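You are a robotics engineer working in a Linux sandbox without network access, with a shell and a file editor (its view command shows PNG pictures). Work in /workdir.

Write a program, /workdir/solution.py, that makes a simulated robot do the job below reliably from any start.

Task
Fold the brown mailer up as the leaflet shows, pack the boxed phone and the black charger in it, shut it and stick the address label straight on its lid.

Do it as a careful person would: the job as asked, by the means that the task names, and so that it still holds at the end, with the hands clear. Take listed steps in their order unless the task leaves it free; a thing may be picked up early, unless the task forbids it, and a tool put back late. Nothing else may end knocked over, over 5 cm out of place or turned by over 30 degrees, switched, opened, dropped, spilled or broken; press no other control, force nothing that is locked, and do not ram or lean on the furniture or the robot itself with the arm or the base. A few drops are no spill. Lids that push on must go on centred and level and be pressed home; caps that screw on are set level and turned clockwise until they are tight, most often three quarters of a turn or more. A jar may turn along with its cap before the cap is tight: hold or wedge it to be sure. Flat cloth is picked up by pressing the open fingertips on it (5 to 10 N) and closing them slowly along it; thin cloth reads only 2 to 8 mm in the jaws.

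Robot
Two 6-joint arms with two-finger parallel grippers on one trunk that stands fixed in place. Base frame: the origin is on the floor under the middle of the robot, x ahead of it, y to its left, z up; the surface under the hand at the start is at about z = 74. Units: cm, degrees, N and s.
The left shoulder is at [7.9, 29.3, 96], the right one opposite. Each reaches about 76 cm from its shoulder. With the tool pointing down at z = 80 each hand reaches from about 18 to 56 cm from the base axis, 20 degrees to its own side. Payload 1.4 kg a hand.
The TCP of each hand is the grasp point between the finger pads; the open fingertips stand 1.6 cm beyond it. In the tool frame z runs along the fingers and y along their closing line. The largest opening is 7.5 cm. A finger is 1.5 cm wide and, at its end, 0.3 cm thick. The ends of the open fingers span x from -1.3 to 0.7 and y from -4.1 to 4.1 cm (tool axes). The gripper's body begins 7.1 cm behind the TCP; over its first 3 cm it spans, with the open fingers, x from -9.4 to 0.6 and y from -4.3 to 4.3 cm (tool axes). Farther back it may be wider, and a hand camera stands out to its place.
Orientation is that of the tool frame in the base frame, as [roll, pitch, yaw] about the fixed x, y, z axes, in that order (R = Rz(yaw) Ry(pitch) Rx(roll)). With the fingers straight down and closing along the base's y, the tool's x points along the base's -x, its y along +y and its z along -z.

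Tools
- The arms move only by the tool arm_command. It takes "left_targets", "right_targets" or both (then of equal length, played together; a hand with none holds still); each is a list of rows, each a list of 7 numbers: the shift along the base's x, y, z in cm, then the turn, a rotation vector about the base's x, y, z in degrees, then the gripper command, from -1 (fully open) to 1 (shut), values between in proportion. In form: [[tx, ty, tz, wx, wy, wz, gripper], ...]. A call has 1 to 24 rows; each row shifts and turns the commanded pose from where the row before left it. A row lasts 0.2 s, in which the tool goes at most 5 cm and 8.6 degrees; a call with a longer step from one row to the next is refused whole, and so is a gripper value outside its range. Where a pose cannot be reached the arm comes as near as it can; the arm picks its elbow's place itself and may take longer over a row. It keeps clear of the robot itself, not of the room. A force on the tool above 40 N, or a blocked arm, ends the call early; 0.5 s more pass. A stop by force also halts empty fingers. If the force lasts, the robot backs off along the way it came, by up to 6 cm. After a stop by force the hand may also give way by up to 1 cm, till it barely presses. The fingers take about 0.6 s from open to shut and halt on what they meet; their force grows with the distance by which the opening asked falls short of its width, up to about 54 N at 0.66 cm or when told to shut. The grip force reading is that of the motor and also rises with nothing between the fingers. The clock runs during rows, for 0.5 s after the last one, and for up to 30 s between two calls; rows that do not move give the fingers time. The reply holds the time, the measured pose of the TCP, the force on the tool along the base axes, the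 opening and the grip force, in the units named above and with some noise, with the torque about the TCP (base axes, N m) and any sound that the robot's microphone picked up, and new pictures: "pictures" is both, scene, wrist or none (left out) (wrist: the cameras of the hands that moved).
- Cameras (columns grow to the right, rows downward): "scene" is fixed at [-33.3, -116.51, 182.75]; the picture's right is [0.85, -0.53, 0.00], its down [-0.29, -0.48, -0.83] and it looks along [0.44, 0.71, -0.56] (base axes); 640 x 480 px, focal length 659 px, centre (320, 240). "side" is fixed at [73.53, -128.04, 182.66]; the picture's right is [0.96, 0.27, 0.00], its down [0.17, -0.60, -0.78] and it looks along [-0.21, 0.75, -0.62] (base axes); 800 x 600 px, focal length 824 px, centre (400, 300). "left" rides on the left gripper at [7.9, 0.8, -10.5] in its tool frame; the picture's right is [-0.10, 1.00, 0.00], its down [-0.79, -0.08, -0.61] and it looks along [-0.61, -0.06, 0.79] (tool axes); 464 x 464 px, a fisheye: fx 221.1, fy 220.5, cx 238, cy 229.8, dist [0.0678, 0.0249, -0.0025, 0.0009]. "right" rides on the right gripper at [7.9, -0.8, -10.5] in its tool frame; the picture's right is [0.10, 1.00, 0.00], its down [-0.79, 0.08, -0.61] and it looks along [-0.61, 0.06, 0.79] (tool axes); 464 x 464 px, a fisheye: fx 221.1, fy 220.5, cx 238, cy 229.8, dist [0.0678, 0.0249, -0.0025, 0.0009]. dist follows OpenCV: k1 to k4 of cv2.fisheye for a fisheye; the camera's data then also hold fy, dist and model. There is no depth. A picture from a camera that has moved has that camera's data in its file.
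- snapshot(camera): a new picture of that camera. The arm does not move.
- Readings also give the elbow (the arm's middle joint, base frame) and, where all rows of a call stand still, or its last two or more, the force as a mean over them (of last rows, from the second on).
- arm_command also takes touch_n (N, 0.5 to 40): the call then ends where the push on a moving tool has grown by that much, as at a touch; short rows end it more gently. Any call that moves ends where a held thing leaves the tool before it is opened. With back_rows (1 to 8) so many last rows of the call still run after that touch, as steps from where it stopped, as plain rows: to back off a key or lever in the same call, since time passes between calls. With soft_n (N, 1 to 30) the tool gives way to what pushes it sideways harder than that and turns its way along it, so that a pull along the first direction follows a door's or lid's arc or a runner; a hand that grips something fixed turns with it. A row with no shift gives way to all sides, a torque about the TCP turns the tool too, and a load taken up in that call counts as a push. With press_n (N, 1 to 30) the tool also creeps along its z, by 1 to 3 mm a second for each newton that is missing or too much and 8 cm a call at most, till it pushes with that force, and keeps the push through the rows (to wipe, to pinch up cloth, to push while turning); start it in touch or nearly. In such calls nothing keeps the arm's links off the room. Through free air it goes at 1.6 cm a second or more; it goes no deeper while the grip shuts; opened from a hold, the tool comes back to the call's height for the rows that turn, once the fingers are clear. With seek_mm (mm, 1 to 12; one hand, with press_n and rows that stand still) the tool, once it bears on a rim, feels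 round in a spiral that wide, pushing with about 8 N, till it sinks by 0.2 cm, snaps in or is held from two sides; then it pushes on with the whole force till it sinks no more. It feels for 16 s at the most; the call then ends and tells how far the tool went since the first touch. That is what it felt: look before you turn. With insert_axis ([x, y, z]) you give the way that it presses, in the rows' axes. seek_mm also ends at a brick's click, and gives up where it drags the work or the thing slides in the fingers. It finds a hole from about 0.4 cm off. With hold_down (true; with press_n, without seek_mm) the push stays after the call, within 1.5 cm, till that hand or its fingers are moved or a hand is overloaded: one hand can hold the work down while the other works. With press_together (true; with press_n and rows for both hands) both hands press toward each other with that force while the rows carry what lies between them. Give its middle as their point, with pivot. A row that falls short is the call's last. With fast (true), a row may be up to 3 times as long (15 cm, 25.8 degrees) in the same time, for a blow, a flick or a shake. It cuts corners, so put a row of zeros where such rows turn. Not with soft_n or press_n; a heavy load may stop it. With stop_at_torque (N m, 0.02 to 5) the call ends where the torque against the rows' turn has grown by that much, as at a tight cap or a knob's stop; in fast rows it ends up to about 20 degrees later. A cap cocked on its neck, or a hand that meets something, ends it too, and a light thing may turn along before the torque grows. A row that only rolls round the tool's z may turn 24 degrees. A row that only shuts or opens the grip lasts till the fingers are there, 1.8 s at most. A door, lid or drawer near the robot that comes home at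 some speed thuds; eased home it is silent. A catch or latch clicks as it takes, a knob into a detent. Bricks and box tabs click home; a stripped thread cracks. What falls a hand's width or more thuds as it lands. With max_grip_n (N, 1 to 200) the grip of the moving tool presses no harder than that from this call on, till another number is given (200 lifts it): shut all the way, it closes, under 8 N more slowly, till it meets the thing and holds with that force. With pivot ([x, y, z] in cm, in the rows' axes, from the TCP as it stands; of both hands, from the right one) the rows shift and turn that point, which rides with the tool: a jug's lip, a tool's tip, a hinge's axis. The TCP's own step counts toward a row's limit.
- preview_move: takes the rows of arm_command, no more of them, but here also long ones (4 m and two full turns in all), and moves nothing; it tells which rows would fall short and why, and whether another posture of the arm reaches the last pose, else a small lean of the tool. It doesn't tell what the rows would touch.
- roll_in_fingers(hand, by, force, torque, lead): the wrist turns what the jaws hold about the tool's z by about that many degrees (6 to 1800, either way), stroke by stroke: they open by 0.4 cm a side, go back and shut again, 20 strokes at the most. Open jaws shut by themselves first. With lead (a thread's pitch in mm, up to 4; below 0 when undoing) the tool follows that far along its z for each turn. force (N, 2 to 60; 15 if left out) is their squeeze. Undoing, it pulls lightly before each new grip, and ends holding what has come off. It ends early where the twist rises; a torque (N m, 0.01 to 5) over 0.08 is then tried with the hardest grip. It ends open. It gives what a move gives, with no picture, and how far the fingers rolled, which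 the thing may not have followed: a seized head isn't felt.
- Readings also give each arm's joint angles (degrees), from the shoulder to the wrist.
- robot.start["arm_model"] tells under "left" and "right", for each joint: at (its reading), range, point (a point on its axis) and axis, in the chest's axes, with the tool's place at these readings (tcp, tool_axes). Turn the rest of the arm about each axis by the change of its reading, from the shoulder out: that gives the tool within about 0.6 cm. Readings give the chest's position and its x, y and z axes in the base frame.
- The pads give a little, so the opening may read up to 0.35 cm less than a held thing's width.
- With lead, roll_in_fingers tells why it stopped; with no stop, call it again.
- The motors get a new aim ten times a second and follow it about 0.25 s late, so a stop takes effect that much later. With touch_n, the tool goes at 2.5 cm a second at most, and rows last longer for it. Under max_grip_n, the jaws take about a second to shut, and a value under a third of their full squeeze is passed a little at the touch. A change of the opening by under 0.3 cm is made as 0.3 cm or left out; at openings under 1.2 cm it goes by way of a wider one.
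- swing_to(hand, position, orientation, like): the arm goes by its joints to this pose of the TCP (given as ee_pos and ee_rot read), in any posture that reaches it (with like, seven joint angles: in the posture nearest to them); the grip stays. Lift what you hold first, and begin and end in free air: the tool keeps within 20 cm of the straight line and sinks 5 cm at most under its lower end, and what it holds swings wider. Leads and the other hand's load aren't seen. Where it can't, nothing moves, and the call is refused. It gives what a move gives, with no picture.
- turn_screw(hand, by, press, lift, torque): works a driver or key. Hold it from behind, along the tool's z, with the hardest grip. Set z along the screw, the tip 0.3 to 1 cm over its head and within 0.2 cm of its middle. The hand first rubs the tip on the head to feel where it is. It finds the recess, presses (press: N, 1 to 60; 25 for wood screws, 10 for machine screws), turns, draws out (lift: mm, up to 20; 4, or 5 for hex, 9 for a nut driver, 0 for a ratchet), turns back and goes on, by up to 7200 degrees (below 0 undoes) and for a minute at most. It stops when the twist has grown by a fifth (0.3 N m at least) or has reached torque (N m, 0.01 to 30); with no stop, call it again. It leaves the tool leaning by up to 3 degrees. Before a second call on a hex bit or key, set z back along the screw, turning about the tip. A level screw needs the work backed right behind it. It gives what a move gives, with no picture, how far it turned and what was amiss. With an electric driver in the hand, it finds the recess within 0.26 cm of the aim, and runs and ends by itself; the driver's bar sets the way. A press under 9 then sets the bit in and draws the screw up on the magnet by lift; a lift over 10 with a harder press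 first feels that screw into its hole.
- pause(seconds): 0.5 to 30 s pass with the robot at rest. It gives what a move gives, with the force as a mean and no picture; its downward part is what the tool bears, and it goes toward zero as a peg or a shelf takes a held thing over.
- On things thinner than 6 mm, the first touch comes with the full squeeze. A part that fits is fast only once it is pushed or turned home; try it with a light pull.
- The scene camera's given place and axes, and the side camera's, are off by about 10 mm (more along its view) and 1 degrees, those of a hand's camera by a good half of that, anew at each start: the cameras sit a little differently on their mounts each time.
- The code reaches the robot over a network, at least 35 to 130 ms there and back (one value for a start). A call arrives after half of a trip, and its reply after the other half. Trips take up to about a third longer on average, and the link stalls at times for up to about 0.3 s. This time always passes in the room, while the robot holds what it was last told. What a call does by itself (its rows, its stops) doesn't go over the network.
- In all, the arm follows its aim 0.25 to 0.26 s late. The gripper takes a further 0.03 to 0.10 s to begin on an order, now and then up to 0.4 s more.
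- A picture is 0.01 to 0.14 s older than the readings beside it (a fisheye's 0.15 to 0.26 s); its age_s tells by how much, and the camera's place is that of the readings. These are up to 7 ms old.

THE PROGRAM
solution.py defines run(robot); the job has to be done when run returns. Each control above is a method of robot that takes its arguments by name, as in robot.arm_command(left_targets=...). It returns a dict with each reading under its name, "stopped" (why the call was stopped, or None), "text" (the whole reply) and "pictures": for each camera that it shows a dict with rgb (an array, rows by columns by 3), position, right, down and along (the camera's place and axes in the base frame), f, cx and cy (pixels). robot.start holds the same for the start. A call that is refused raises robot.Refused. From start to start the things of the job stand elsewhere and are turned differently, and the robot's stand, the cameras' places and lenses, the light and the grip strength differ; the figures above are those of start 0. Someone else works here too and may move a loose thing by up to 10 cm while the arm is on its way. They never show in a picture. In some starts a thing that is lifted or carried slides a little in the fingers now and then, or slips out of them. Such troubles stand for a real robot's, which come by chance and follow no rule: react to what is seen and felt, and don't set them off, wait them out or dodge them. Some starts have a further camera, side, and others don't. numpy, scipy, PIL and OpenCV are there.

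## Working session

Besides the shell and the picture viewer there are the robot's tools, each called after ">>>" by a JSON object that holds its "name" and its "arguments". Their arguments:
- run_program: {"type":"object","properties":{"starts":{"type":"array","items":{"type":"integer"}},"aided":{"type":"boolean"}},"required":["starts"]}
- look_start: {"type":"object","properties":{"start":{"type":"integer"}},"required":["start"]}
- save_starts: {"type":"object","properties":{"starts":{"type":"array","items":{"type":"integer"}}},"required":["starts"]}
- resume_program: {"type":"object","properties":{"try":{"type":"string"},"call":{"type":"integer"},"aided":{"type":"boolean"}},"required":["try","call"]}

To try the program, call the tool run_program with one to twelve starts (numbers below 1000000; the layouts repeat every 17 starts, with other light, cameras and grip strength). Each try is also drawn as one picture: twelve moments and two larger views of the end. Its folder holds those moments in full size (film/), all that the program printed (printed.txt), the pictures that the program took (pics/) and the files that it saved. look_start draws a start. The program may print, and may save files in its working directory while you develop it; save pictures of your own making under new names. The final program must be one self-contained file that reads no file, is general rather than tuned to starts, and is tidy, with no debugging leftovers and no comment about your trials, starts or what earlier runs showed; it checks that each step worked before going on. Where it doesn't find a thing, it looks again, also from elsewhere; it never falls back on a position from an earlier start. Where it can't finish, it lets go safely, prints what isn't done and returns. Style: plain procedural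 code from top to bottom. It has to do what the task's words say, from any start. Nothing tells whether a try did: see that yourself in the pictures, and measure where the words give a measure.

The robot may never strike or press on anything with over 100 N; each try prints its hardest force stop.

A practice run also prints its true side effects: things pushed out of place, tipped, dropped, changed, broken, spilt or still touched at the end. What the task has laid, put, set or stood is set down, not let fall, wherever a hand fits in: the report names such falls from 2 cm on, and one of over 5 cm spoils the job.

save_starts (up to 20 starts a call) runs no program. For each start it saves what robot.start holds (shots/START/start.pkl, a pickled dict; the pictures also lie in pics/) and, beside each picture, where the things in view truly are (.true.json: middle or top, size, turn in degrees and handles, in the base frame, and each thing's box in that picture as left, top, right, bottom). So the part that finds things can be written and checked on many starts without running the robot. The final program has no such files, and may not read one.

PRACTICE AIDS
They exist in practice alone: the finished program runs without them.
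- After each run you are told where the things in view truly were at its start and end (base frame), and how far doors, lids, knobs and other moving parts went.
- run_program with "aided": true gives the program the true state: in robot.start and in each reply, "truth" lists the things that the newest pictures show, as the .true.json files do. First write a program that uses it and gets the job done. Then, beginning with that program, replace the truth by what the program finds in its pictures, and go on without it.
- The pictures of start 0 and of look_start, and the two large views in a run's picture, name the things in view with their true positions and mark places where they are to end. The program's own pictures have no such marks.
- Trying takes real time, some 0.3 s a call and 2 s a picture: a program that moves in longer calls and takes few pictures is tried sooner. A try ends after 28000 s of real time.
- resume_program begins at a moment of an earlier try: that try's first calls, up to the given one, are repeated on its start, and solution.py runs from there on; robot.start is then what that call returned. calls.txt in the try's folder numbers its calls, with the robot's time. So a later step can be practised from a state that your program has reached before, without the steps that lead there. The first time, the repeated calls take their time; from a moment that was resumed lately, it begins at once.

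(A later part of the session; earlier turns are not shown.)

```bash
cd /workdir && cat solution.py && cat lib.py && cat dev.py && ls
```

```text
import sys; sys.path.insert(0,'/workdir')
from steps import *
def run(robot):
    init(robot); setM()
    pack('right','boxed phone',5.8,1.7,.3); pack('right','black charger',3.8,2.1,2.0); park(); look()
from dev import *
SG={'left':1,'right':-1}; OT={'left':'right','right':'left'}
UP=A(0,0,1); K=A(70,70,80,13,11,11)
def frame(): return s.v['M']
def setM(M=None): s.v['M']=M or mailer(); s.v['dz']={}; save()
def look(say='',cam='side'):
    snap(cam,say); setM()
def qof(h): return np.array(s.last[h+'_joint angles'])[[0,1,3,4,5,6]]
def T(h,P,z,x=(-1,0,0),w=0,f=None,F=None,m=None):
    """fingertip point P (mailer frame, left-hand form), tool direction z, camera side x, opening w, finger toward f, force F"""
    o,Q=frame(); Q=Q*A(1,SG[h] if m is None else m,1)
    R=tool(Q@A(*z),Q@A(*x)); y=0
    if f is not None: y=np.sign(R[:,1]@(Q@A(*f)))*w/2
    r=R@A(0,y,1.6); p=o+Q@A(*P)-r+UP*s.v.setdefault('dz',{}).get(h,0)
    q,e=s.arm[h].ik(p,R,qof(h))
    if e>.2: print('!! unreachable',h,A(*P),round(e,1),q.round(0))
    if F is not None:
        F=Q@A(*F); J=s.arm[h].jac(q); d=J@((J.T@np.r_[F,np.cross(r,F)])/100/K)
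        p=p+d[:3]; R=rv(np.degrees(d[3:]))@R
    return p,R,G(w)
def Z(fwd=0,inw=0):
    return np.tan(np.radians(fwd)),-np.tan(np.radians(inw)),-1
def go(h,x,**k): return move(**{h:x},**k)
def up(h,d=6,**k):
    p,R=meas(h); return go(h,(p+UP*d,R,cmd(h)[2]),v=4,**k)
def hover(t,d): return (t[0]+UP*d,)+tuple(t[1:])
def tip(h,f=None,m=None):
    p,R=meas(h); o,Q=frame(); Q=Q*A(1,SG[h] if m is None else m,1); y=0
    if f is not None: y=np.sign(R[:,1]@(Q@A(*f)))*s.last[h+'_gripper_width']/2
    return Q.T@(p+R@A(0,y,1.6)-o-UP*s.v.setdefault('dz',{}).get(h,0))
def cs(a): return np.cos(np.radians(a)),np.sin(np.radians(a))
def drag(goal):
    look('drag'); o,Q=frame(); y0=logR(Q)[2]; P=(-1,13,0.3); z=Z(12,0)
    move(**{h:hover(T(h,P,z),3) for h in H},v=5,w=8,hold=1)
    move(**{h:T(h,P,z,F=(0,0,-6)) for h in H},v=1,hold=1)
    way={h:[] for h in H}
    for k in np.linspace(0,1,5)[1:]:
        setM((o+(goal-o)*k,Rz(y0*(1-k))))
        for h in H: way[h].append(T(h,P,z,F=(0,0,-6)))
    move(**way,v=2,hold=1)
    for it in range(3):
        e={h:(T(h,P,z)[0]-meas(h)[0])*A(1,1,0) for h in H}; print(e)
        if max(np.linalg.norm(x) for x in e.values())<.4: break
        move(**{h:(cmd(h)[0]+e[h],)+tuple(cmd(h)[1:]) for h in H},v=1,hold=1)
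    move(**{h:[T(h,P,z,F=(0,0,-6)),hover(T(h,P,z),4)] for h in H},v=2)
    look('after')
def land(h,t,above=3):
    go(h,hover(t,above),v=5,w=8,hold=1); free=None
    for d in (.9,.4,-.1,-.5,-.9,-1.3,-1.7):
        go(h,hover(t,d),v=.8); lag=meas(h)[0][2]-cmd(h)[0][2]
        if free is None: free=min(lag,.6)
        if lag>free+.3: break
    e=meas(h)[0]-t[0]; s.v['dz'][h]=s.v['dz'].get(h,0)+e[2]; save()
    print(f"#{s.v['n']} land",h[0],'d',d,'free',round(free,2),'err',e,'F',s.last[h+'_contact_force'])
def hold(h,P,z,N=12,x=(-1,0,0),m=None):
    land(h,T(h,P,z,x,m=m)); go(h,T(h,P,z,x,F=(0,0,-N),m=m),v=1,hold=1,say='hold')
O=(0,1,0); I=(0,-1,0); FR=(-1,0,0); BK=(1,0,0)
def park(*hs):
    way={}
    for h in hs or H:
        p,R=meas(h); t=T(h,(-2,20,16),Z(10,15),w=7.5)
        way[h]=[(A(p[0],p[1],max(p[2],88)),R,cmd(h)[2]),t]
    move(**way,v=5,w=8.5)
def preview(**way):
    n=max(map(len,way.values())); a={}
    for h in way:
        p,R,g=cmd(h); rows=[]
        for p1,R1,g1 in way[h]+[way[h][-1]]*(n-len(way[h])):
            rows.append([*map(float,p1-p),*map(float,logR(R1@R.T)),float(g1)]); p,R=p1,R1
        a[h+'_targets']=rows
    r=s.robot.preview_move(**a); s.v['n']+=1
    m=re.findall(r'row (\d+): ([^;]*);',r['text'])
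    return (int(m[0][0]),m[0][1][-16:]) if m else None
def track(h,way,gain=.7,cap=3.,say=None,v=1.2,**k):
    """way: list of dicts for T; one call each, with the lag fed back"""
    dp=np.zeros(3); dw=np.zeros(3)
    for a in way:
        p,R,g=T(h,**a); go(h,(p+dp,rv(dw)@R,g),v=v,**k)
        p0,R0,_=T(h,**{**a,'F':None}); pm,Rm=meas(h)
        if say: print(f"#{s.v['n']} {say}",A(*a['P']),'tip',tip(h,a.get('f')),'dp',dp.round(1),'F',A(*s.last[h+'_contact_force']).round(0),'other',tip(OT[h],m=SG[h]),s.last.get('sound',''))
        dp+=gain*(p0-pm); dw+=gain*logR(R0@Rm.T)
        dp*=min(1,cap/np.linalg.norm(dp)); dw*=min(1,3*cap/np.linalg.norm(dw))

BALLS=np.array([[x,y*k,z,r] for x,y,z,r in [[0,0,-.7,1.4],[9.3,0,-12.2,2.1],[-7.8,2.6,-8.2,3],[-.8,2.2,-7.1,2.9],[-3.3,0,-13.3,3.8],[-3.1,0,-18,3.5],[-8.1,0,-12.1,2.7]] for k in (1,-1)])
def platform(p,R,g=1):
    q=p+BALLS[:,:3]@R.T; dx=q[:,0]-15.1; dz=q[:,2]-86
    return float((np.hypot(np.maximum(dx,0),np.maximum(dz,0))+np.minimum(np.maximum(dx,dz),0)-BALLS[:,3]).min())
import sys,os,pickle,glob,re
sys.path.insert(0,'/workdir')
from kin import *
np.set_printoptions(precision=2,suppress=True,linewidth=200)
A=lambda *a: np.array(a,float)
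H=('left','right')
class S: pass
s=S()
def init(robot):
    s.robot=robot; s.r=robot.start; s.log={}; s.truth={}
    t=robot.start['time']
    if t>0:
        src=open('/workdir/resume_from').read().strip()
        s.log=pickle.load(open(glob.glob(f'/workdir/runs/{src}*/state.pkl')[0],'rb'))
        k=min(s.log,key=lambda x:abs(x-t)); s.v=pickle.loads(s.log[k]); s.log={a:b for a,b in s.log.items() if a<=k}
        print('resumed',t,k)
    else:
        st=robot.start
        s.v={'cmd':{h:[A(*st[h+'_ee_pos']),eul(st[h+'_ee_rot']),-1.] for h in H},'model':st['arm_model'],'n':0}
    s.arm={h:Arm(s.v['model'][h]) for h in H}
    take(robot.start,0)
def take(r,n=1):
    s.r=r; s.v['n']+=n
    s.v.setdefault('truth',{})
    for t in r.get('truth') or []: s.v['truth'][t['name'].replace('brown mailer ','')]=t
    if 'time' in r:
        s.last=r; save()
    return r
def save():
    s.log[s.last['time']]=pickle.dumps(s.v); pickle.dump(s.log,open('state.pkl','wb'))
def meas(h): return A(*s.last[h+'_ee_pos']),eul(s.last[h+'_ee_rot'])
def cmd(h): return s.v['cmd'][h]
def mailer():
    t=s.v['truth']['brown mailer']; Q=Rz(t['yaw']+90); return A(*t['centre'][:2],74.0)+Q[:,0]*5.42*(np.cos(np.radians(t['tilt']))-1),Q
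def angles():
    ab=lambda n:''.join(w[0] for w in n.replace('brown mailer ','').split())
    out={}
    for t in s.r.get('truth') or []:
        if 'now' in t: out[ab(t['name'])]=round(t['now'])
        elif t['name']=='brown mailer': out['M']=(*t['centre'],t['yaw'],t['tilt'])
    return ' '.join(f'{k}={v}' for k,v in sorted(out.items()))
def path(h,way,v,w):
    p,R,g=cmd(h); out=[]
    for q in way:
        p1,R1=A(*q[0]),q[1]; g1=q[2] if len(q)>2 else g
        d=logR(R1@R.T); n=int(max(1,np.ceil(np.linalg.norm(p1-p)/v-1e-6),np.ceil(np.linalg.norm(d)/w-1e-6)))
        out+=[(p+(p1-p)*i/n,rv(d*i/n)@R,g1) for i in range(1,n+1)]
        p,R,g=p1,R1,g1
    return out
def move(left=None,right=None,v=3.,w=7.,hold=0,say=None,**k):
    P={h:path(h,x if isinstance(x,list) else [x],v,w) for h,x in (('left',left),('right',right)) if x is not None}
    n=max(len(x) for x in P.values())+hold
    for h in P: P[h]+= [P[h][-1]]*(n-len(P[h]))
    pic=k.pop('pictures',None)
    for i in range(0,n,24):
        a={}
        for h in P:
            p,R,g=cmd(h); rows=[]
            for p1,R1,g1 in P[h][i:i+24]:
                rows.append([*map(float,p1-p),*map(float,logR(R1@R.T)),float(g1)]); p,R,g=p1,R1,g1
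            a[h+'_targets']=rows; s.v['cmd'][h]=[p,R,g]
        if pic and i+24>=n: a['pictures']=pic
        r=take(s.robot.arm_command(**a,**k))
        odd={x:r[x] for x in r if not re.match(r'(left|right)_(ee_|contact_f|torque|gripper_w|grip_f|joint a|elbow|mean f)|(left|right) joints allow|stops so|time|chest|stopped|text|pictures|truth|heard',x)}
        if r.get('heard'): print('HEARD',r['heard'])
        for x in odd: print('ODD',x[:24],str(odd[x])[:110])
        if any('out of reach' in x for x in odd): raise RuntimeError('short')
        if r['stopped']:
            print('STOP',r['stopped'])
            for h in P: s.v['cmd'][h][:2]=meas(h)
            save(); break
    if say is not None:
        for h in P: report(h,say)
    return r
def report(h,say=''):
    r=s.last; p,R=meas(h)
    print(f"#{s.v['n']} {say} {h[0]} lag",p-cmd(h)[0],logR(R@cmd(h)[1].T).round(0),'F',A(*r[h+'_contact_force']).round(0),'w',r[h+'_gripper_width'],r.get('sound',''))
def grip(h,g,n=3,**k):
    p,R,_=cmd(h); return move(**{h:(p,R,g)},hold=n-1,**k)
def snap(c,say=''):
    r=take(s.robot.snapshot(camera=c)); print(f"#{s.v['n']} {say} [{c}]",angles()); return r['pictures'][c]
def G(width): return 1-2*width/7.5
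def tool(z,x):
    z=A(*z);z/=np.linalg.norm(z);x=A(*x);x-=z*(x@z);x/=np.linalg.norm(x); return np.array([x,np.cross(z,x),z]).T
def at(P,R,pt=(0,0,1.6)): return A(*P)-R@A(*pt)
__pycache__
dev.py
dry.py
kin.py
lib.py
pics
resume_from
runs
shots
solution.py
start0
steps.py
tmp
```

```bash
cd /workdir && cat steps.py && cat tmp/s014.py && cat dry.py && cat tmp/v.py && cat kin.py
```

```text
from lib import *
def lift_edge(h,u,v0,L,fw,amax=50,F=8):
    """friction-lift the edge of a flat panel hinged at v0, length L"""
    E=lambda r,z,a,F=None:T(h,(u,v0+r,z),Z(fw,a),w=5,f=O,F=F)
    land(h,E(L+1.4,0,15)); go(h,E(L+1.4,0,15,(0,0,-4)),v=1,hold=1)
    go(h,[E(L,0,15,(0,-2,-4)),E(L,0,15,(0,-F,-3))],v=1,hold=1); print('edge',tip(h,O))
    way=[]
    for a in np.linspace(0,amax,5)[1:]:
        c,n=cs(a); way.append(E(L*c,L*n+.7,15-a*.4,(0,-F*c,-F*n*.7)))
    go(h,way,v=5,w=8.5)
    go(h,[E(L+2,L,20),E(L+1.2,1,20)],v=3)
def front_start(h):
    hold(OT[h],(-2.5,.5,.3),Z(5,30),N=15)
    lift_edge(h,-8.6,9.53,5.07,-12); snap('side','rest')
    E=lambda r,z,a,F=None,w=5,fw=-12:T(h,(-8.6,9.53+r,z),Z(fw,a),w=w,f=O,F=F)
    way=[E(6.3,0,20,(0,0,-3)),E(4,0,20,(0,-3,-2)),E(3.3,1.0,20,(0,-2,0))]
    for a,r in ((40,3.3),(60,2.8),(75,2.4)):
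        c,n=cs(a); way.append(E(r*c+.15,r*n+.15,20-a*.07,(0,-1.5*n,1.5*c),fw=-12+a*.16))
    go(h,way,v=1.5,hold=1)
    c,n=cs(75)
    def W(a,w=0,f=None):
        Q=Ry(a); P=A(-5.42,0,.15)+Q@A(-3.6,9.53+2.2*c,2.2*n)
        return T(h,P,Q@A(*Z(0,15)),x=Q@A(-1,0,0),w=w,f=f)
    go(h,[W(0,w,O) for w in (4,3,2,1)],hold=1,max_grip_n=25); go(h,W(0),hold=4)
    go(h,[W(a) for a in (10,20,30,40)],hold=1); snap('side')
    grip(h,G(4),n=3,max_grip_n=200); up(h,7); snap('side','released')
def front_push(h,v=3.5):
    E=lambda u,z,F=None,fw=12:dict(P=(u,v,z+.3),z=Z(fw,28),x=O,w=6,f=FR,F=F)
    p,R=meas(h); go(h,[(p+A(0,3,3),R,G(6)),hover(T(h,**E(-13.8,.4)),9),T(h,**E(-13.8,.4,fw=18))],v=4,w=8,hold=1)
    track(h,[E(-12.6,.2,fw=18),E(-11.5,.3,(1,0,0),18),E(-10.7,1.3,(2,0,1),18),E(-9.5,2.6,(3,0,1),16),E(-8,3.6,(3,0,1)),E(-6.5,4.2,(4,0,0)),E(-5,4.4,(4,0,0))],say='push'); snap('side')
    go(h,[T(h,**E(-8,5)),T(h,**E(-12,5))],v=2); snap('side','rest')
def front_flat(h,v=3.5):
    g=OT[h]; up(g,3); s.v['dz'][g]=0; hold(g,(2.4,.5,.3),Z(5,30),N=15)
    E=lambda u,z,F=None,fw=12:dict(P=(u,v,z+.3),z=Z(fw,28),x=O,w=6,f=FR,F=F)
    go(h,T(h,**E(-12,2.5)),v=2)
    track(h,[E(-10,2.5),E(-8,3.6,(3,0,0)),E(-6,4.4,(4,0,0)),E(-4.2,4.4,(4,0,-1)),E(-2.6,3.6,(3,0,-3)),E(-1.4,2.2,(2,0,-5)),E(-1,.7,(0,0,-7)),E(-1,.6,(0,0,-9))],say='flat'); snap('side')
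    go(h,[T(h,**E(*a)) for a in ((-1,.9),(-2,3),(-4,5),(-7.5,6),(-9,10))],v=2); snap('side','released')
    up(g,9); park(); look('end')
def arc(h,pose,angle,a1,F=2.,step=14,Fmax=14,n=24,say='arc'):
    """push a panel round its crease; pose(a,F) gives the command, angle() the measured progress"""
    a=angle()
    for i in range(n):
        go(h,pose(min(a+step,a1),F,a),v=1.2); b=angle()
        print(f"#{s.v['n']} {say} a {b:.0f} F {F:.1f}",tip(h,s.v.get('f')),A(*s.last[h+'_contact_force']).round(0),tip(OT[h],m=SG[h]),s.last.get('sound',''))
        if b>a1-4: break
        F=float(np.clip(F+(step-(b-a))*.2,1,Fmax)); a=b
    return F
def front_flat(h,v=3.5):
    g=OT[h]; up(g,3); s.v['dz'][g]=0; hold(g,(3.2,.5,.3),Z(5,30),N=13); s.v['f']=FR
    E=lambda u,z,F=None,fw=12:T(h,(u,v,z+.3),Z(fw,28),x=O,w=6,f=FR,F=F)
    def pose(a,F,a0):
        c,n=cs(a); c0,n0=cs(a0); return E(-5.42-4.9*c,.15+4.9*n,(F*n0,0,F*c0),fw=12-max(a-90,0)*.1)
    def angle():
        t=tip(h,FR); return np.degrees(np.arctan2(t[2]-.45,-5.42-t[0]))
    go(h,[E(-12,2.5),E(-10,2.5),E(-8.5,3.6,(2,0,0))],v=2)
    arc(h,pose,angle,135); snap('side'); arc(h,pose,angle,170,F=7,n=8)
    go(h,E(-.6,.6,(0,0,-11),4),v=1,hold=1); snap('side','flat')
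    go(h,[E(*a) for a in ((-1,.9),(-2,3),(-4,5),(-7.5,6),(-9,10))],v=2); snap('side','released')
    up(g,9); park(); look('end')
def backpose(h,a,lean,F=None,w=0,hh=3.4,l=2.6,inw=0):
    c,n=cs(a); return T(h,(5.42+hh*c-l*n,9.53,.15+hh*n+l*c),Z(lean,inw),w=w,F=F)
def back_set(h,l0=1,l1=55):
    go(h,hover(backpose(h,0,l0+8,w=4),6),v=5,w=8); go(h,backpose(h,0,l0,w=4),hold=1)
    grip(h,1,n=5,max_grip_n=30,say='grip')
    go(h,[backpose(h,a,l0+a,(0,0,-3)) for a in np.linspace(0,l1-l0,9)],hold=2,say='up'); snap('side')
    a=(l1-l0)*.35; go(h,[backpose(h,b,l0+b,(0,0,-1)) for b in np.linspace(l1-l0,a,5)],hold=1)
    grip(h,G(4),n=3,max_grip_n=200); up(h,8); look('released')
def front_chord(h,v=3.5):
    g=OT[h]; hold(g,(8,-.5,.3),Z(8,24),N=13); snap('side','tipped')
    E=lambda u,z,F=None,fw=15:dict(P=(u,v,z+.3),z=Z(fw,28),x=O,w=6,f=FR,F=F)
    go(h,[hover(T(h,**E(-13.8,1)),12),T(h,**E(-13.8,1))],v=4,w=8,hold=1)
    for a in (E(-11.5,1),E(-10.7,2.5),E(-9.6,5),E(-8.5,4.6,(3,0,-1),8),E(-7,3.8,(3,0,-2),0),E(-5.5,3.5,(4,0,-2),0)):
        go(h,T(h,**a),v=1); print(tip(h,FR),s.last[h+'_contact_force']); snap('side')
    go(h,[T(h,**E(-8,5)),T(h,**E(-12,7))],v=2); snap('side','rest')
def front_over(h,v=3.5):
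    g=OT[h]; s.v['f']=None
    E=lambda u,z,F=None,fw=20:T(h,(u,v,z+.3),Z(fw,28),x=(-.1,1,0),F=F)
    go(h,[hover(E(-12.8,1.3,fw=3),12),E(-12.8,1.3,fw=3)],v=4,w=8); go(h,E(-10,1.5),v=1.5,hold=1); snap('side','under')
    t=lambda F=None:T(g,(2.6,.5,.3),Z(5,28),F=F)
    go(g,[hover(t(),12),hover(t(),2.5)],v=4,w=8,hold=1); go(g,[t(),t((0,0,-15))],v=.8,hold=1); snap('side','pressed')
    def pose(a,F,a0):
        c,n=cs(a); c0,n0=cs(a0); return E(-5.42-4.7*c-.4*n,.15+4.7*n-.4*c,(F*n0,0,F*c0),fw=20-max(a-45,0)*.15)
    def angle():
        t=tip(h); return np.degrees(np.arctan2(t[2]-.45,-5.42-t[0]))+5
    arc(h,pose,angle,90); snap('side'); arc(h,pose,angle,135,F=3); snap('side'); arc(h,pose,angle,170,F=5,n=6)
    go(h,E(-.8,.6,(0,0,-11),2),v=1,hold=1); snap('side','flat')
    go(h,[E(*a,fw=8) for a in ((-1,.9),(-2,3),(-4,5),(-7.5,6),(-9,10))],v=2); snap('side','released')
    up(g,9); park(); look('end')
def front_over(h,v=3.5):
    g=OT[h]; s.v['f']=FR
    E=lambda u,z,F=None,fw=20:T(h,(u,v,z+.3),Z(fw,28),x=(-.1,1,0),w=6,f=FR,F=F)
    go(h,[hover(E(-13,3.2,fw=18),8),E(-13,3.2,fw=18)],v=3,w=8); snap('side','down'); go(h,[E(-11.3,3),E(-10,2.3)],v=1,hold=1); snap('side','under'); print(tip(h,FR))
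    t=lambda F=None:T(g,(2.6,.5,.3),Z(5,28),F=F)
    go(g,[hover(t(),12),hover(t(),2.5)],v=4,w=8,hold=1); go(g,[t(),t((0,0,-4))],v=.8,hold=1); snap('side','pressed'); print(tip(h,FR),tip(g))
    go(g,t((0,0,-13)),v=.8,hold=1); snap('side','pressed'); print(tip(h,FR),tip(g))
    def pose(a,F,a0):
        c,n=cs(a); c0,n0=cs(a0); return E(-5.42-4.7*c-.3*n,.15+4.7*n-.3*c,(F*n0,0,F*c0),fw=20-max(a-45,0)*.15)
    def angle():
        t=tip(h,FR); return np.degrees(np.arctan2(t[2]-.45,-5.42-t[0]))+4
    arc(h,pose,angle,90); snap('side'); arc(h,pose,angle,135,F=3); snap('side'); arc(h,pose,angle,170,F=5,n=6)
    go(h,E(-.8,.6,(0,0,-11),2),v=1,hold=1); snap('side','flat')
    go(h,[E(*a,fw=8) for a in ((-1,.9),(-2,3),(-4,5),(-7.5,6),(-9,10))],v=2); snap('side','released')
    up(g,9); park(); look('end')
def front_ear(h,z0=3.4):
    g=OT[h]; t=lambda F=None:T(g,(-.5,3,.3),Z(15,12),F=F)
    go(g,[hover(t(),12),hover(t(),2.5)],v=4,w=8,hold=1); go(g,[t(),t((0,0,-4)),t((0,0,-14))],v=.8,hold=1); look('held')
    def B(a,w,r=3.3,c=.6,F=0):
        co,n=cs(a); u=-5.42+r*n-c*co; v=9.53+r*co+c*n
        return T(h,(u,v,z0),Z(0,0),x=I,w=w,f=BK,F=A(co,-n,0)*F)
    go(h,[hover(B(-70,0),9),B(-70,0)],v=4,w=8,hold=1); snap('side','ready')
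    go(h,[B(a,0,c=1,F=1.5) for a in (-40,-20,0,20,40,60)],v=1,hold=1); snap('side','60'); print(tip(h,BK))
    go(h,[B(65,w,c=1,F=1.5) for w in (2,4,6,7)]+[B(a,w,c=.8,F=1.5) for a,w in ((80,7),(100,7),(120,6))],v=1,hold=1); snap('side','120'); print(tip(h,BK))
    go(h,[B(a,w,c=.3,F=1) for a,w in ((135,4.5),(150,3),(165,2))],v=.7,hold=1); snap('side','165'); print(tip(h,BK))
    go(h,T(h,(-5.25,6.2,z0),Z(0,0),x=I,w=0),v=.5,hold=4,say='pinch'); snap('side','pinched')
    go(h,[B(a,w,c=.3) for a,w in ((165,2),(140,4),(120,6))],v=1); go(h,hover(B(110,6.5),7),v=2); snap('side','free')
    up(g,9); park()
def front_ear(h,z0=3.4):
    g=OT[h]; t=lambda F=None:T(g,(-.5,3,.3),Z(15,12),F=F)
    go(g,[hover(t(),12),hover(t(),2.5)],v=4,w=8,hold=1); go(g,[t(),t((0,0,-4)),t((0,0,-14))],v=.8,hold=1); look('held')
    def B(a,w,r=3.3,F=0):
        co,n=cs(a); u=-5.42+r*n-.9*max(co,0)-.2*min(co,0); v=9.53+r*co+1.8*max(n,0)**2
        return T(h,(u,v,z0),Z(-5*max(co,0),22),x=(0,1,0),w=w,f=BK,F=A(co,-n,0)*F)
    go(h,[hover(B(-70,0),9),B(-70,0)],v=4,w=8,hold=1); snap('side','ready')
    go(h,[B(a,0,F=2) for a in (-40,-20,0,20,40,60)],v=1,hold=1); snap('side','60'); print(tip(h,BK))
    go(h,[B(65,w,F=2) for w in (2,4,6,7)]+[B(a,w,F=2) for a,w in ((80,7),(100,7),(120,6))],v=1,hold=1); snap('side','120'); print(tip(h,BK))
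    go(h,[B(a,w,F=1) for a,w in ((135,4.5),(150,3),(165,2))],v=.7,hold=1); snap('side','165'); print(tip(h,BK))
    go(h,T(h,(-5.25,6.2,z0),Z(0,22),x=O,w=0),v=.5,hold=4,say='pinch'); snap('side','pinched')
    go(h,[B(a,w) for a,w in ((165,2),(140,4),(120,6))],v=1); go(h,hover(B(110,6.5),7),v=2); snap('side','free')
    up(g,9); park()
def front_ear(h,z0=3.4,b=8):
    g=OT[h]; t=lambda F=None:T(g,(-.5,13,.3),Z(12,8),F=F)
    go(g,[hover(t(),12),hover(t(),2.5)],v=4,w=8,hold=1); go(g,[t(),t((0,0,-4)),t((0,0,-12))],v=.8,hold=1); look('held')
    Q=Ry(-b); o=A(-5.42,9.53,.15)
    def P(a,w,at=None,r=3.9):
        co,n=cs(a); ct,nt=cs(a if at is None else at)
        return T(h,o+Q@A(r*n,r*co,z0),Q@A(0,0,-1),x=Q@A(-nt,-ct,0),w=w,f=A(-ct,nt,0))
    go(h,[hover(P(-62,7.5,35,3.6),9),P(-62,7.5,35,3.6)],v=4,w=8,hold=1); snap('side','ready')
    go(h,[P(a,w,35,3.6) for a,w in ((-45,7),(-30,6),(-15,5),(0,4),(8,3),(15,2),(25,1),(35,.5))],v=1,hold=1,max_grip_n=25); go(h,P(35,0),hold=3,say='grip'); snap('side','grip')
    go(h,[P(a,0) for a in range(50,101,10)],w=8,hold=1,say='100'); snap('side','100')
    go(h,[P(a,0) for a in range(110,151,10)],w=8,hold=1,say='150'); snap('side','150')
    go(h,[P(a,0) for a in range(140,89,-10)],w=8); go(h,P(90,3),hold=1,max_grip_n=200); go(h,hover(P(90,3),6)); snap('side','rest')
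    def B(a,w,r=3.3,F=0):
        co,n=cs(a); u=-5.42+r*n-.9*max(co,0)-.2*min(co,0); v=9.53+r*co+1.8*max(n,0)**2
        return T(h,(u,v,z0),Z(0,22),x=(0,1,0),w=w,f=BK,F=A(co,-n,0)*F)
    go(h,[hover(B(65,7),7),B(65,7)],v=3,w=8); snap('side','ready')
    go(h,[B(a,w,F=1) for a,w in ((80,7),(100,7),(120,6),(135,4.5),(150,3),(165,2))],v=.8,hold=1); snap('side','165'); print(tip(h,BK))
    go(h,T(h,(-5.25,6.2,z0),Z(0,22),x=O,w=0),v=.5,hold=4,say='pinch'); snap('side','pinched')
    go(h,[B(a,w) for a,w in ((165,2),(140,4),(120,6),(90,7))],v=1); go(h,hover(B(80,7),7),v=2); snap('side','free')
    up(g,9); park()
def press(g,P,z,N=12,m=None):
    t=lambda F=None:T(g,P,z,F=F,m=m)
    go(g,[hover(t(),12),hover(t(),3)],v=4,w=8,hold=1); go(g,[t(),t((0,0,-4)),t((0,0,-N))],v=.8,hold=1)
def back_up(h,a0=18,a1=85,l0=-4,l1=38):
    g=OT[h]; press(g,(-.5,13,.3),Z(12,8),14); look('held')
    bp=lambda a,lean,F=None,w=0:backpose(h,a,lean,F,w,hh=3.2,l=3.3)
    go(h,hover(bp(a0,l0+8,w=4),6),v=5,w=8); go(h,bp(a0,l0,w=4),hold=1)
    grip(h,1,n=5,max_grip_n=20,say='grip')
    way=[bp(a,l0+a-a0,(0,0,-2)) for a in np.linspace(a0,a0+l1-l0,7)]
    go(h,way,hold=1,say='turned'); snap('side'); print(tip(h))
    way=[]
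    for a in np.linspace(a0+l1-l0,a1,5):
        c,n=cs(a+46); way.append(bp(a,l1,(-5*n,0,5*c-3)))
    go(h,way,hold=1,v=1,say='pivot'); snap('side'); print(tip(h))
    go(h,bp(a1,l1,(0,0,-6)),hold=3,max_grip_n=200,v=1); up(g,9); snap('side','alone'); print(tip(h))
    s.v['bp']=(a1,l1)
def back_up(h,a1=86,mid=48):
    g=OT[h]; o,Q=frame()
    bp=lambda h,a,lean,F=None,w=0:backpose(h,a,lean,F,w,hh=3.3,l=3.)
    go(g,hover(bp(g,0,8,w=4),6),v=5,w=8); go(g,bp(g,0,-2,w=4),hold=1)
    grip(g,1,n=5,max_grip_n=200,say='grip')
    go(g,[bp(g,a,a-2,(0,0,-3)) for a in np.linspace(0,mid+2,8)],hold=1,say='turned'); look('mid')
    l0=38-(a1-mid)
    go(h,hover(bp(h,mid,l0+8,w=4),6),v=5,w=8); go(h,bp(h,mid,l0,w=4),hold=1); grip(h,1,n=5,max_grip_n=200,say='grip')
    grip(g,G(4),n=3); p,R=meas(g); go(g,(p-R[:,2]*7+UP*2,R,G(4))); park(g)
    go(h,[bp(h,a,l0+a-mid,(0,0,-3)) for a in np.linspace(mid,a1+3,7)],hold=1,say='turned'); look('up'); print(tip(h))
def turn(h,P,w,n=4,t=(0,0,0),m=None):
    """commands turning hand h about mailer point P by rotation vector w (mailer frame, left-hand form)"""
    o,Q=frame(); m=SG[h] if m is None else m; M=A(1,m,1); c=o+Q@(A(*P)*M); w=Q@(A(*w)*M*m); p,R,g=cmd(h)
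    return [(c+rv(w*k)@(p-c)+Q@(A(*t)*M)*k,rv(w*k)@R,g) for k in np.linspace(0,1,n+1)[1:]]
def side_up(h,u=-1.):
    g=OT[h]; keep=tuple(cmd(g))
    go(g,turn(g,(0,9.85,0),(-6,0,0)),hold=1); snap('side','rolled')
    E=lambda v,z,F=None,lam=20:T(h,(u,v,z),Z(15,lam),w=6,f=O,F=F)
    go(h,[hover(E(25.3,2.2),10),E(25.3,2.2)],v=4,w=8); go(h,E(22.6,1.6),v=1,hold=1); snap('side','under')
    way=[]
    for a in (20,30,40):
        c,n=cs(a); way.append(E(9.85+12*c+.3*n,12*n-.3*c,(0,-1.5*n,1.5*c)))
    move(**{h:way,g:keep},v=1.2,hold=1); snap('side','40')
    way=[]
    for a in range(50,111,10):
        c,n=cs(a); way.append(E(9.85+11.3*c+.3*n,11.3*n-.3*c,(0,-1.5*n,1.5*c)))
    go(h,way,v=1.5,hold=1); snap('side','110')
    go(h,[E(12,11.5),E(17,10),E(21,11),E(22,18)],v=2.5); look('rest')
def side_roll(h,u=-1.5):
    def B(psi,lam,w,F=3.,r=4.3,c0=(9.5,6.65)):
        c,n=cs(psi); return T(h,(u,c0[0]+r*c+.45*n,c0[1]+r*n-.45*c),Z(22/cs(lam)[0]**.8,lam),w=w,f=I,F=A(0,-n,c)*F)
    go(h,[hover(B(50,45,2,0,c0=(17.5,4.5)),6),B(50,45,2,0,c0=(17.5,4.5))],v=4,w=8,hold=1)
    go(h,[B(70,48,4,1,c0=(14.5,5.3)),B(85,52,6,1,c0=(12,6.3)),B(100,55,7,2),B(120,55,7),B(135,52,7)],v=1.2,hold=1); snap('side','135'); print(tip(h,I))
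    go(h,[B(150,46,6.7),B(165,40,6.4),B(180,32,6)],v=1,hold=1); snap('side','180'); print(tip(h,I))
    go(h,[B(195,24,5.6,2),B(210,16,5,1),B(225,10,4.2,1)],v=1,hold=1); snap('side','225'); print(tip(h,I))
    go(h,[B(240,5,3.2,0),B(255,0,2.2,0),B(270,0,1.2,0)],v=.7,hold=1,say='270'); snap('side','270')
    grip(h,1,n=4,say='pinch'); snap('side','pinched')
def side_roll(h,u=-1.5):
    def B(psi,lam,w,F=3.,r=4.3,c0=(9.5,6.65)):
        c,n=cs(psi); return T(h,(u,c0[0]+r*c+.45*n,c0[1]+r*n-.45*c),Z(22/cs(lam)[0]**.8,lam),w=w,f=I,F=A(0,-n,c)*F)
    go(h,[hover(B(50,45,2,0,c0=(17.5,4.5)),6),B(50,45,2,0,c0=(17.5,4.5))],v=4,w=8,hold=1)
    go(h,[B(70,48,4,1,c0=(14.5,5.3)),B(85,52,6,1,c0=(12,6.3)),B(100,55,7,2),B(120,55,7),B(135,52,7),B(150,46,6.7),B(165,40,6.4),B(180,32,6)],v=1.2,hold=1); snap('side','180'); print(tip(h,I))
    go(h,[B(195,24,5.6,2),B(210,16,5,1),B(225,10,4.2,1),B(240,5,3.4,0)],v=1,hold=1); snap('side','240'); print(tip(h,I))
    P=lambda z,w,v,F=None:T(h,(u,v,z),Z(22,0),w=w,F=F)
    go(h,P(1.1,3.2,8.7),v=.5,hold=1); go(h,[P(1.1,2.2,9.1),P(1.1,0,9.5)],v=.5,hold=4,say='pinch'); snap('side'); print(tip(h))
    P0=tip(h); grip(h,1,n=4,max_grip_n=10)
    for N in (8,16,20,24):
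        r=go(h,T(h,P0,Z(22,0),F=(0,0,-N)),v=1,hold=1,say=str(N))
        if r.get('heard'): break
    go(h,T(h,tip(h),Z(22,0)),v=1); snap('side','home')
def wall_hold(h):
    P=lambda w,F=None:T(h,(-1.5,9.53,3.6),Z(22,0),w=w,F=F)
    go(h,[hover(P(4),7),P(4)],hold=1,max_grip_n=200); go(h,P(0),hold=4); go(h,P(0,(0,0,-4)),hold=1,v=1)
def let_go(h):
    grip(h,G(4),n=3,max_grip_n=200); p,R=meas(h); go(h,(p-R[:,2]*7+UP*2,R,G(4)))
def pack(h,name,wid,hh,z0,lam=12,fw=6,v=0):
    t=s.v['truth'][name]; c=A(*t['centre']); yaw=(t['yaw']+60)%180-60; print(t)
    R=Rz(yaw)@tool(Z(lam,0),(-1,0,0)); P=A(c[0],c[1],74.35); p=P-R[:,2]*1.6
    go(h,[(p+UP*9,R,-1)],v=5,w=8); go(h,(p,R,-1),hold=1); go(h,(p,R,1),hold=4,max_grip_n=25,say='grip'); go(h,(p+UP*13,R,1),v=3)
    E=lambda z,w=0:T(h,(-.3,v,z),Z(fw,lam),x=O,w=w)
    go(h,[hover(E(z0+.4),12)],v=5,w=8,hold=1); snap(h); go(h,E(z0+.4),v=1.5,hold=1,say='in'); snap(h); print(tip(h))
    go(h,E(z0+.4,wid+.8),hold=3,max_grip_n=200); go(h,hover(E(z0+.4,wid+.8),12),v=2); look('packed'); print(s.v['truth'][name])
import sys; sys.path.insert(0,'/workdir')
from lib import *
O=(0,1,0); I=(0,-1,0)
def ear(h,F,amax):
    hold(OT[h],(8,6,.3),Z(15,10))
    E=lambda r,z,a,F=None,w=5:T(h,(7.8,9.53+r,z),Z(12,a),w=w,f=O,F=F)
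    go(h,hover(E(6.3,0,15),3),v=5,w=8,hold=1); go(h,E(6.3,0,15,(0,0,-4)),v=1,hold=1,say='down')
    go(h,E(5.07,0,15,(0,-F,-3)),v=1,hold=1,say='push'); print(tip(h,O))
    way=[]
    for a in np.linspace(0,amax,5)[1:]:
        c,n=cs(a); way.append(E(5.07*c,5.07*n+.7,15-a*.4,(0,-F*c,-F*n*.7)))
    go(h,way,v=5,w=8.5,say='lift'); print(tip(h,O)); snap('side','lifted')
    go(h,[E(7,5,25),E(6.3,1,25)],v=3); snap('side','rest')
    way=[E(6.3,0,25,(0,0,-3)),E(4,0,25,(0,-3,-2)),E(3.3,1.2,25,(0,-2,0))]
    for a in range(40,161,20):
        c,n=cs(a); way.append(E(3.6*c,3.6*n+.3,25-a*.06,(0,-1.5*n,1.5*c)))
    way.append(E(-3.6,.6,15,(0,0,-8)))
    go(h,way,v=1.5,hold=1,say='over'); print(tip(h,O)); snap('side','flat')
    go(h,[E(-1,6,15),E(2,9,15)]); up(OT[h],8); look('done')
def run(robot):
    init(robot)
    drag(A(36,4,74))
    ear('left',8,45)
    ear('right',8,60)
# dry run: python dry.py RUN CALL  (fake robot that follows commands; prints reach / collision warnings only)
import sys,os,pickle,glob,io,contextlib,runpy
sys.path.insert(0,'/workdir'); os.makedirs('/tmp/dry',exist_ok=True); os.chdir('/tmp/dry')
from lib import *
import dev
X=np.array([[0,.3,1,.7],[-1,.7,-2,1.3],[-3,1,-5,2],[7.9,0,-10.5,2.5],[-7.5,2.5,-8.5,2],[-1,2.5,-8.5,2],[-3,0,-13,3.5],[-3,0,-18,3.5],[-8,0,-12,2.5],[3,0,-13,1.5],[-3,0,-23,3.5]],float)
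C=np.vstack([X[:,:3],X[:,:3]*[1,-1,1]]); RR=np.r_[X[:,3],X[:,3]]
np.set_printoptions(legacy='1.25')
def balls(p,R,g):
    c=C.copy(); w=(1-g)*3.75/2; c[:3,1]+=w; c[len(X):len(X)+3,1]-=w; return p+c@R.T
class Fake:
    def __init__(f):
        if len(sys.argv)>2:
            log=pickle.load(open(glob.glob(f'/workdir/runs/{sys.argv[1]}*/state.pkl')[0],'rb'))
            t=max(k for k in log if pickle.loads(log[k])['n']<=int(sys.argv[2])); v=pickle.loads(log[t]); open('/workdir/resume_from','w').write(sys.argv[1])
            f.st={h:list(v['cmd'][h]) for h in H}; model=v['model']; f.t=t; tr=[]
        else:
            n=sys.argv[1]; st=pickle.load(open(f'/workdir/shots/{n}/start.pkl','rb')); model=st['arm_model']; f.t=0
            f.st={h:[A(*st[h+'_ee_pos']),eul(st[h+'_ee_rot']),-1.] for h in H}
            import json; tr=[x for p in glob.glob(f'/workdir/shots/{n}/pics/*.true.json') for v in json.load(open(p)).values() if isinstance(v,list) for x in v]
        f.arm={h:Arm(model[h]) for h in H}; f.q={h:f.arm[h].ik(*f.st[h][:2])[0] for h in H}
        f.start=f.reply(0); f.start.update(arm_model=model,truth=tr)
    def reply(f,dt=1):
        f.t+=dt; r={'time':f.t,'stopped':None,'text':'','pictures':{c:{} for c in ('side','scene','left','right')}}
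        for h in H:
            p,R,g=f.st[h]; r.update({h+'_ee_pos':p,h+'_ee_rot':Rot.from_matrix(R).as_euler('xyz',degrees=True),h+'_contact_force':[0,0,0],h+'_mean force':[0,0,0],h+'_torque':[0,0,0],h+'_grip_force':0,h+'_gripper_width':(1-g)*3.75,h+'_joint angles':np.insert(f.q[h],2,0)})
        return r
    def snapshot(f,camera): return f.reply()
    def pause(f,seconds): return f.reply()
    def arm_command(f,**k):
        warn={}; n=max(len(k.get(h+'_targets',[])) for h in H)
        for i in range(n):
            for h in H:
                if h+'_targets' not in k: continue
                r=k[h+'_targets'][i]; p,R,g=f.st[h]; f.st[h]=[p+r[:3],rv(r[3:6])@R,r[6]]
                q,e=f.arm[h].ik(*f.st[h][:2],f.q[h]); f.q[h]=q if e<.2 else f.q[h]; b=balls(*f.st[h])
                if e>.2: warn[h+' reach']=(i,float(round(e,1)),q.round(0))
                c=platform(*f.st[h])
                if c<.7 and c<warn.get(h+' body',(0,9))[1]: warn[h+' body']=(i,round(c,1))
                lo=(b[:,2]-RR)[np.arange(len(b))%len(X)>2].min()-74
                if lo<.3: warn[h+' low']=(i,round(lo,1))
            d=np.linalg.norm(balls(*f.st['left'])[:,None]-balls(*f.st['right'])[None],axis=-1)-RR[:,None]-RR
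            if d.min()<.6 and d.min()<warn.get('hands',(0,9))[1]: warn['hands']=(i,round(d.min(),1),np.array(np.unravel_index(d.argmin(),d.shape))%len(X))
        if warn:
            import traceback; fr=[x for x in traceback.extract_stack() if x.filename.endswith(('steps.py','solution.py'))][-1]
            print(fr.name,fr.lineno,warn,file=sys.stderr)
        return f.reply()
import lib
def land(h,t,above=3): go(h,hover(t,above),v=5,w=8); go(h,t)
lib.land=land
with contextlib.redirect_stdout(io.StringIO()): runpy.run_path('/workdir/solution.py')['run'](Fake())
print('dry ok')
# usage: v.py run cam cols scale [from to] [crop x0 y0 x1 y1]
import glob,cv2,sys,os
sys.path.insert(0,'/workdir/tmp')
from mont import mont
a=sys.argv
d=glob.glob(f'/workdir/runs/{a[1]}*')[0]
fs=sorted((f for c in a[2].split(',') for f in glob.glob(f'{d}/pics/*{c}.png')),key=lambda f:int(os.path.basename(f).split('_')[0]))
fs=[f for f in fs if not os.path.basename(f).startswith('000')]
if len(a)>6: fs=fs[int(a[5]):int(a[6])]
ims=[]
for f in fs:
    i=cv2.imread(f)
    if i.shape[0]==464: i=i[::-1,::-1].copy()
    if len(a)>7: x0,y0,x1,y1=map(int,a[7:11]); i=i[y0:y1,x0:x1]
    ims.append(i)
print(len(fs)); mont(ims,'/workdir/tmp/a.png',int(a[3]),float(a[4]),[os.path.basename(f)[:-4] for f in fs])
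import numpy as np, cv2
from scipy.spatial.transform import Rotation as Rot
def rv(w): return Rot.from_rotvec(np.asarray(w,float),degrees=True).as_matrix()
def Rx(a): return rv([a,0,0])
def Ry(a): return rv([0,a,0])
def Rz(a): return rv([0,0,a])
def logR(R): return Rot.from_matrix(R).as_rotvec(degrees=True)
def eul(e): return Rot.from_euler('xyz',e,degrees=True).as_matrix()
DOWN=np.diag([-1.,1,-1])
class Arm:
    def __init__(s,m,chest=(0,0,96)):
        k=[0,1,3,4,5,6]
        s.at=np.array(m['at'])[k]; s.rng=np.array(m['range'])[k]; s.pt=np.array(m['point'])[k]+chest
        s.ax=np.array(m['axis'])[k]; s.ax/=np.linalg.norm(s.ax,axis=1)[:,None]
        s.tcp=np.array(m['tcp'])+chest; s.R=Rot.from_matrix(np.array(m['tool_axes']).T).as_matrix()
    def fk(s,q):
        R=np.eye(3);t=np.zeros(3);P=[];A=[]
        for i in range(6):
            P.append(R@s.pt[i]+t);A.append(R@s.ax[i])
            Q=cv2.Rodrigues(s.ax[i]*np.radians(q[i]-s.at[i]))[0]
            t=t+R@(s.pt[i]-Q@s.pt[i]);R=R@Q
        return R@s.tcp+t,R@s.R,np.array(P),np.array(A)
    def jac(s,q):
        p,R,P,A=s.fk(q); return np.vstack([np.cross(A,p-P).T,A.T])
    def ik(s,p,R,q=None,it=60):
        q=np.array(s.at if q is None else q,float)
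        for _ in range(it):
            p0,R0,P,A=s.fk(q)
            e=np.r_[p-p0,15*cv2.Rodrigues(R@R0.T)[0].ravel()]
            if np.linalg.norm(e)<0.01: break
            J=np.vstack([np.cross(A,p0-P).T,15*A.T])
            d=np.degrees(np.linalg.solve(J.T@J+0.5*np.eye(6),J.T@e))
            q=np.clip(q+d*min(1,20/np.abs(d).max()),s.rng[:,0],s.rng[:,1])
        return q,np.linalg.norm(e)
    def margin(s,q): return np.minimum(q-s.rng[:,0],s.rng[:,1]-q).min()
def camR(c): return np.array([c['right'],c['down'],c['along']],float)
def project(c,P):
    X=(np.asarray(P,float)-c['position'])@camR(c).T
    if 'dist' in c:
        r=np.hypot(X[...,0],X[...,1])+1e-9; t=np.arctan2(r,X[...,2]); k=c['dist']
        s=t*(1+k[0]*t**2+k[1]*t**4+k[2]*t**6+k[3]*t**8)/r
        return np.stack([c['cx']+c['f']*s*X[...,0],c['cy']+c['fy']*s*X[...,1]],-1)
    return np.stack([c['cx']+c['f']*X[...,0]/X[...,2],c['cy']+c['f']*X[...,1]/X[...,2]],-1)
def rays(c,uv):
    uv=np.asarray(uv,float); x=(uv[...,0]-c['cx'])/c['f']; y=(uv[...,1]-c['cy'])/c.get('fy',c['f'])
    if 'dist' in c:
        d=np.hypot(x,y)+1e-9; t=d.copy(); k=c['dist']
        for _ in range(12): t=d/(1+k[0]*t**2+k[1]*t**4+k[2]*t**6+k[3]*t**8)
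        X=np.stack([np.sin(t)*x/d,np.sin(t)*y/d,np.cos(t)],-1)
    else:
        X=np.stack([x,y,np.ones_like(x)],-1); X/=np.linalg.norm(X,axis=-1,keepdims=True)
    return X@camR(c)
def onplane(c,uv,z):
    r=rays(c,uv); return c['position']+r*((z-c['position'][2])/r[...,2])[...,None]
def loadcam(png):
    import json
    c=json.load(open(png[:-4]+'.json')); c={k:(np.array(v) if isinstance(v,list) else v) for k,v in c.items()}
    c['rgb']=cv2.imread(png)[...,::-1].copy(); return c
def ortho(c,o,ex,ey,xr,yr,ppc):
    xs=np.arange(xr[0],xr[1],1/ppc); ys=np.arange(yr[0],yr[1],1/ppc)
    P=np.asarray(o)+xs[None,:,None]*np.asarray(ex)+ys[:,None,None]*np.asarray(ey)
    uv=project(c,P).astype(np.float32)
    return cv2.remap(c['rgb'],uv[...,0],uv[...,1],cv2.INTER_CUBIC)
```

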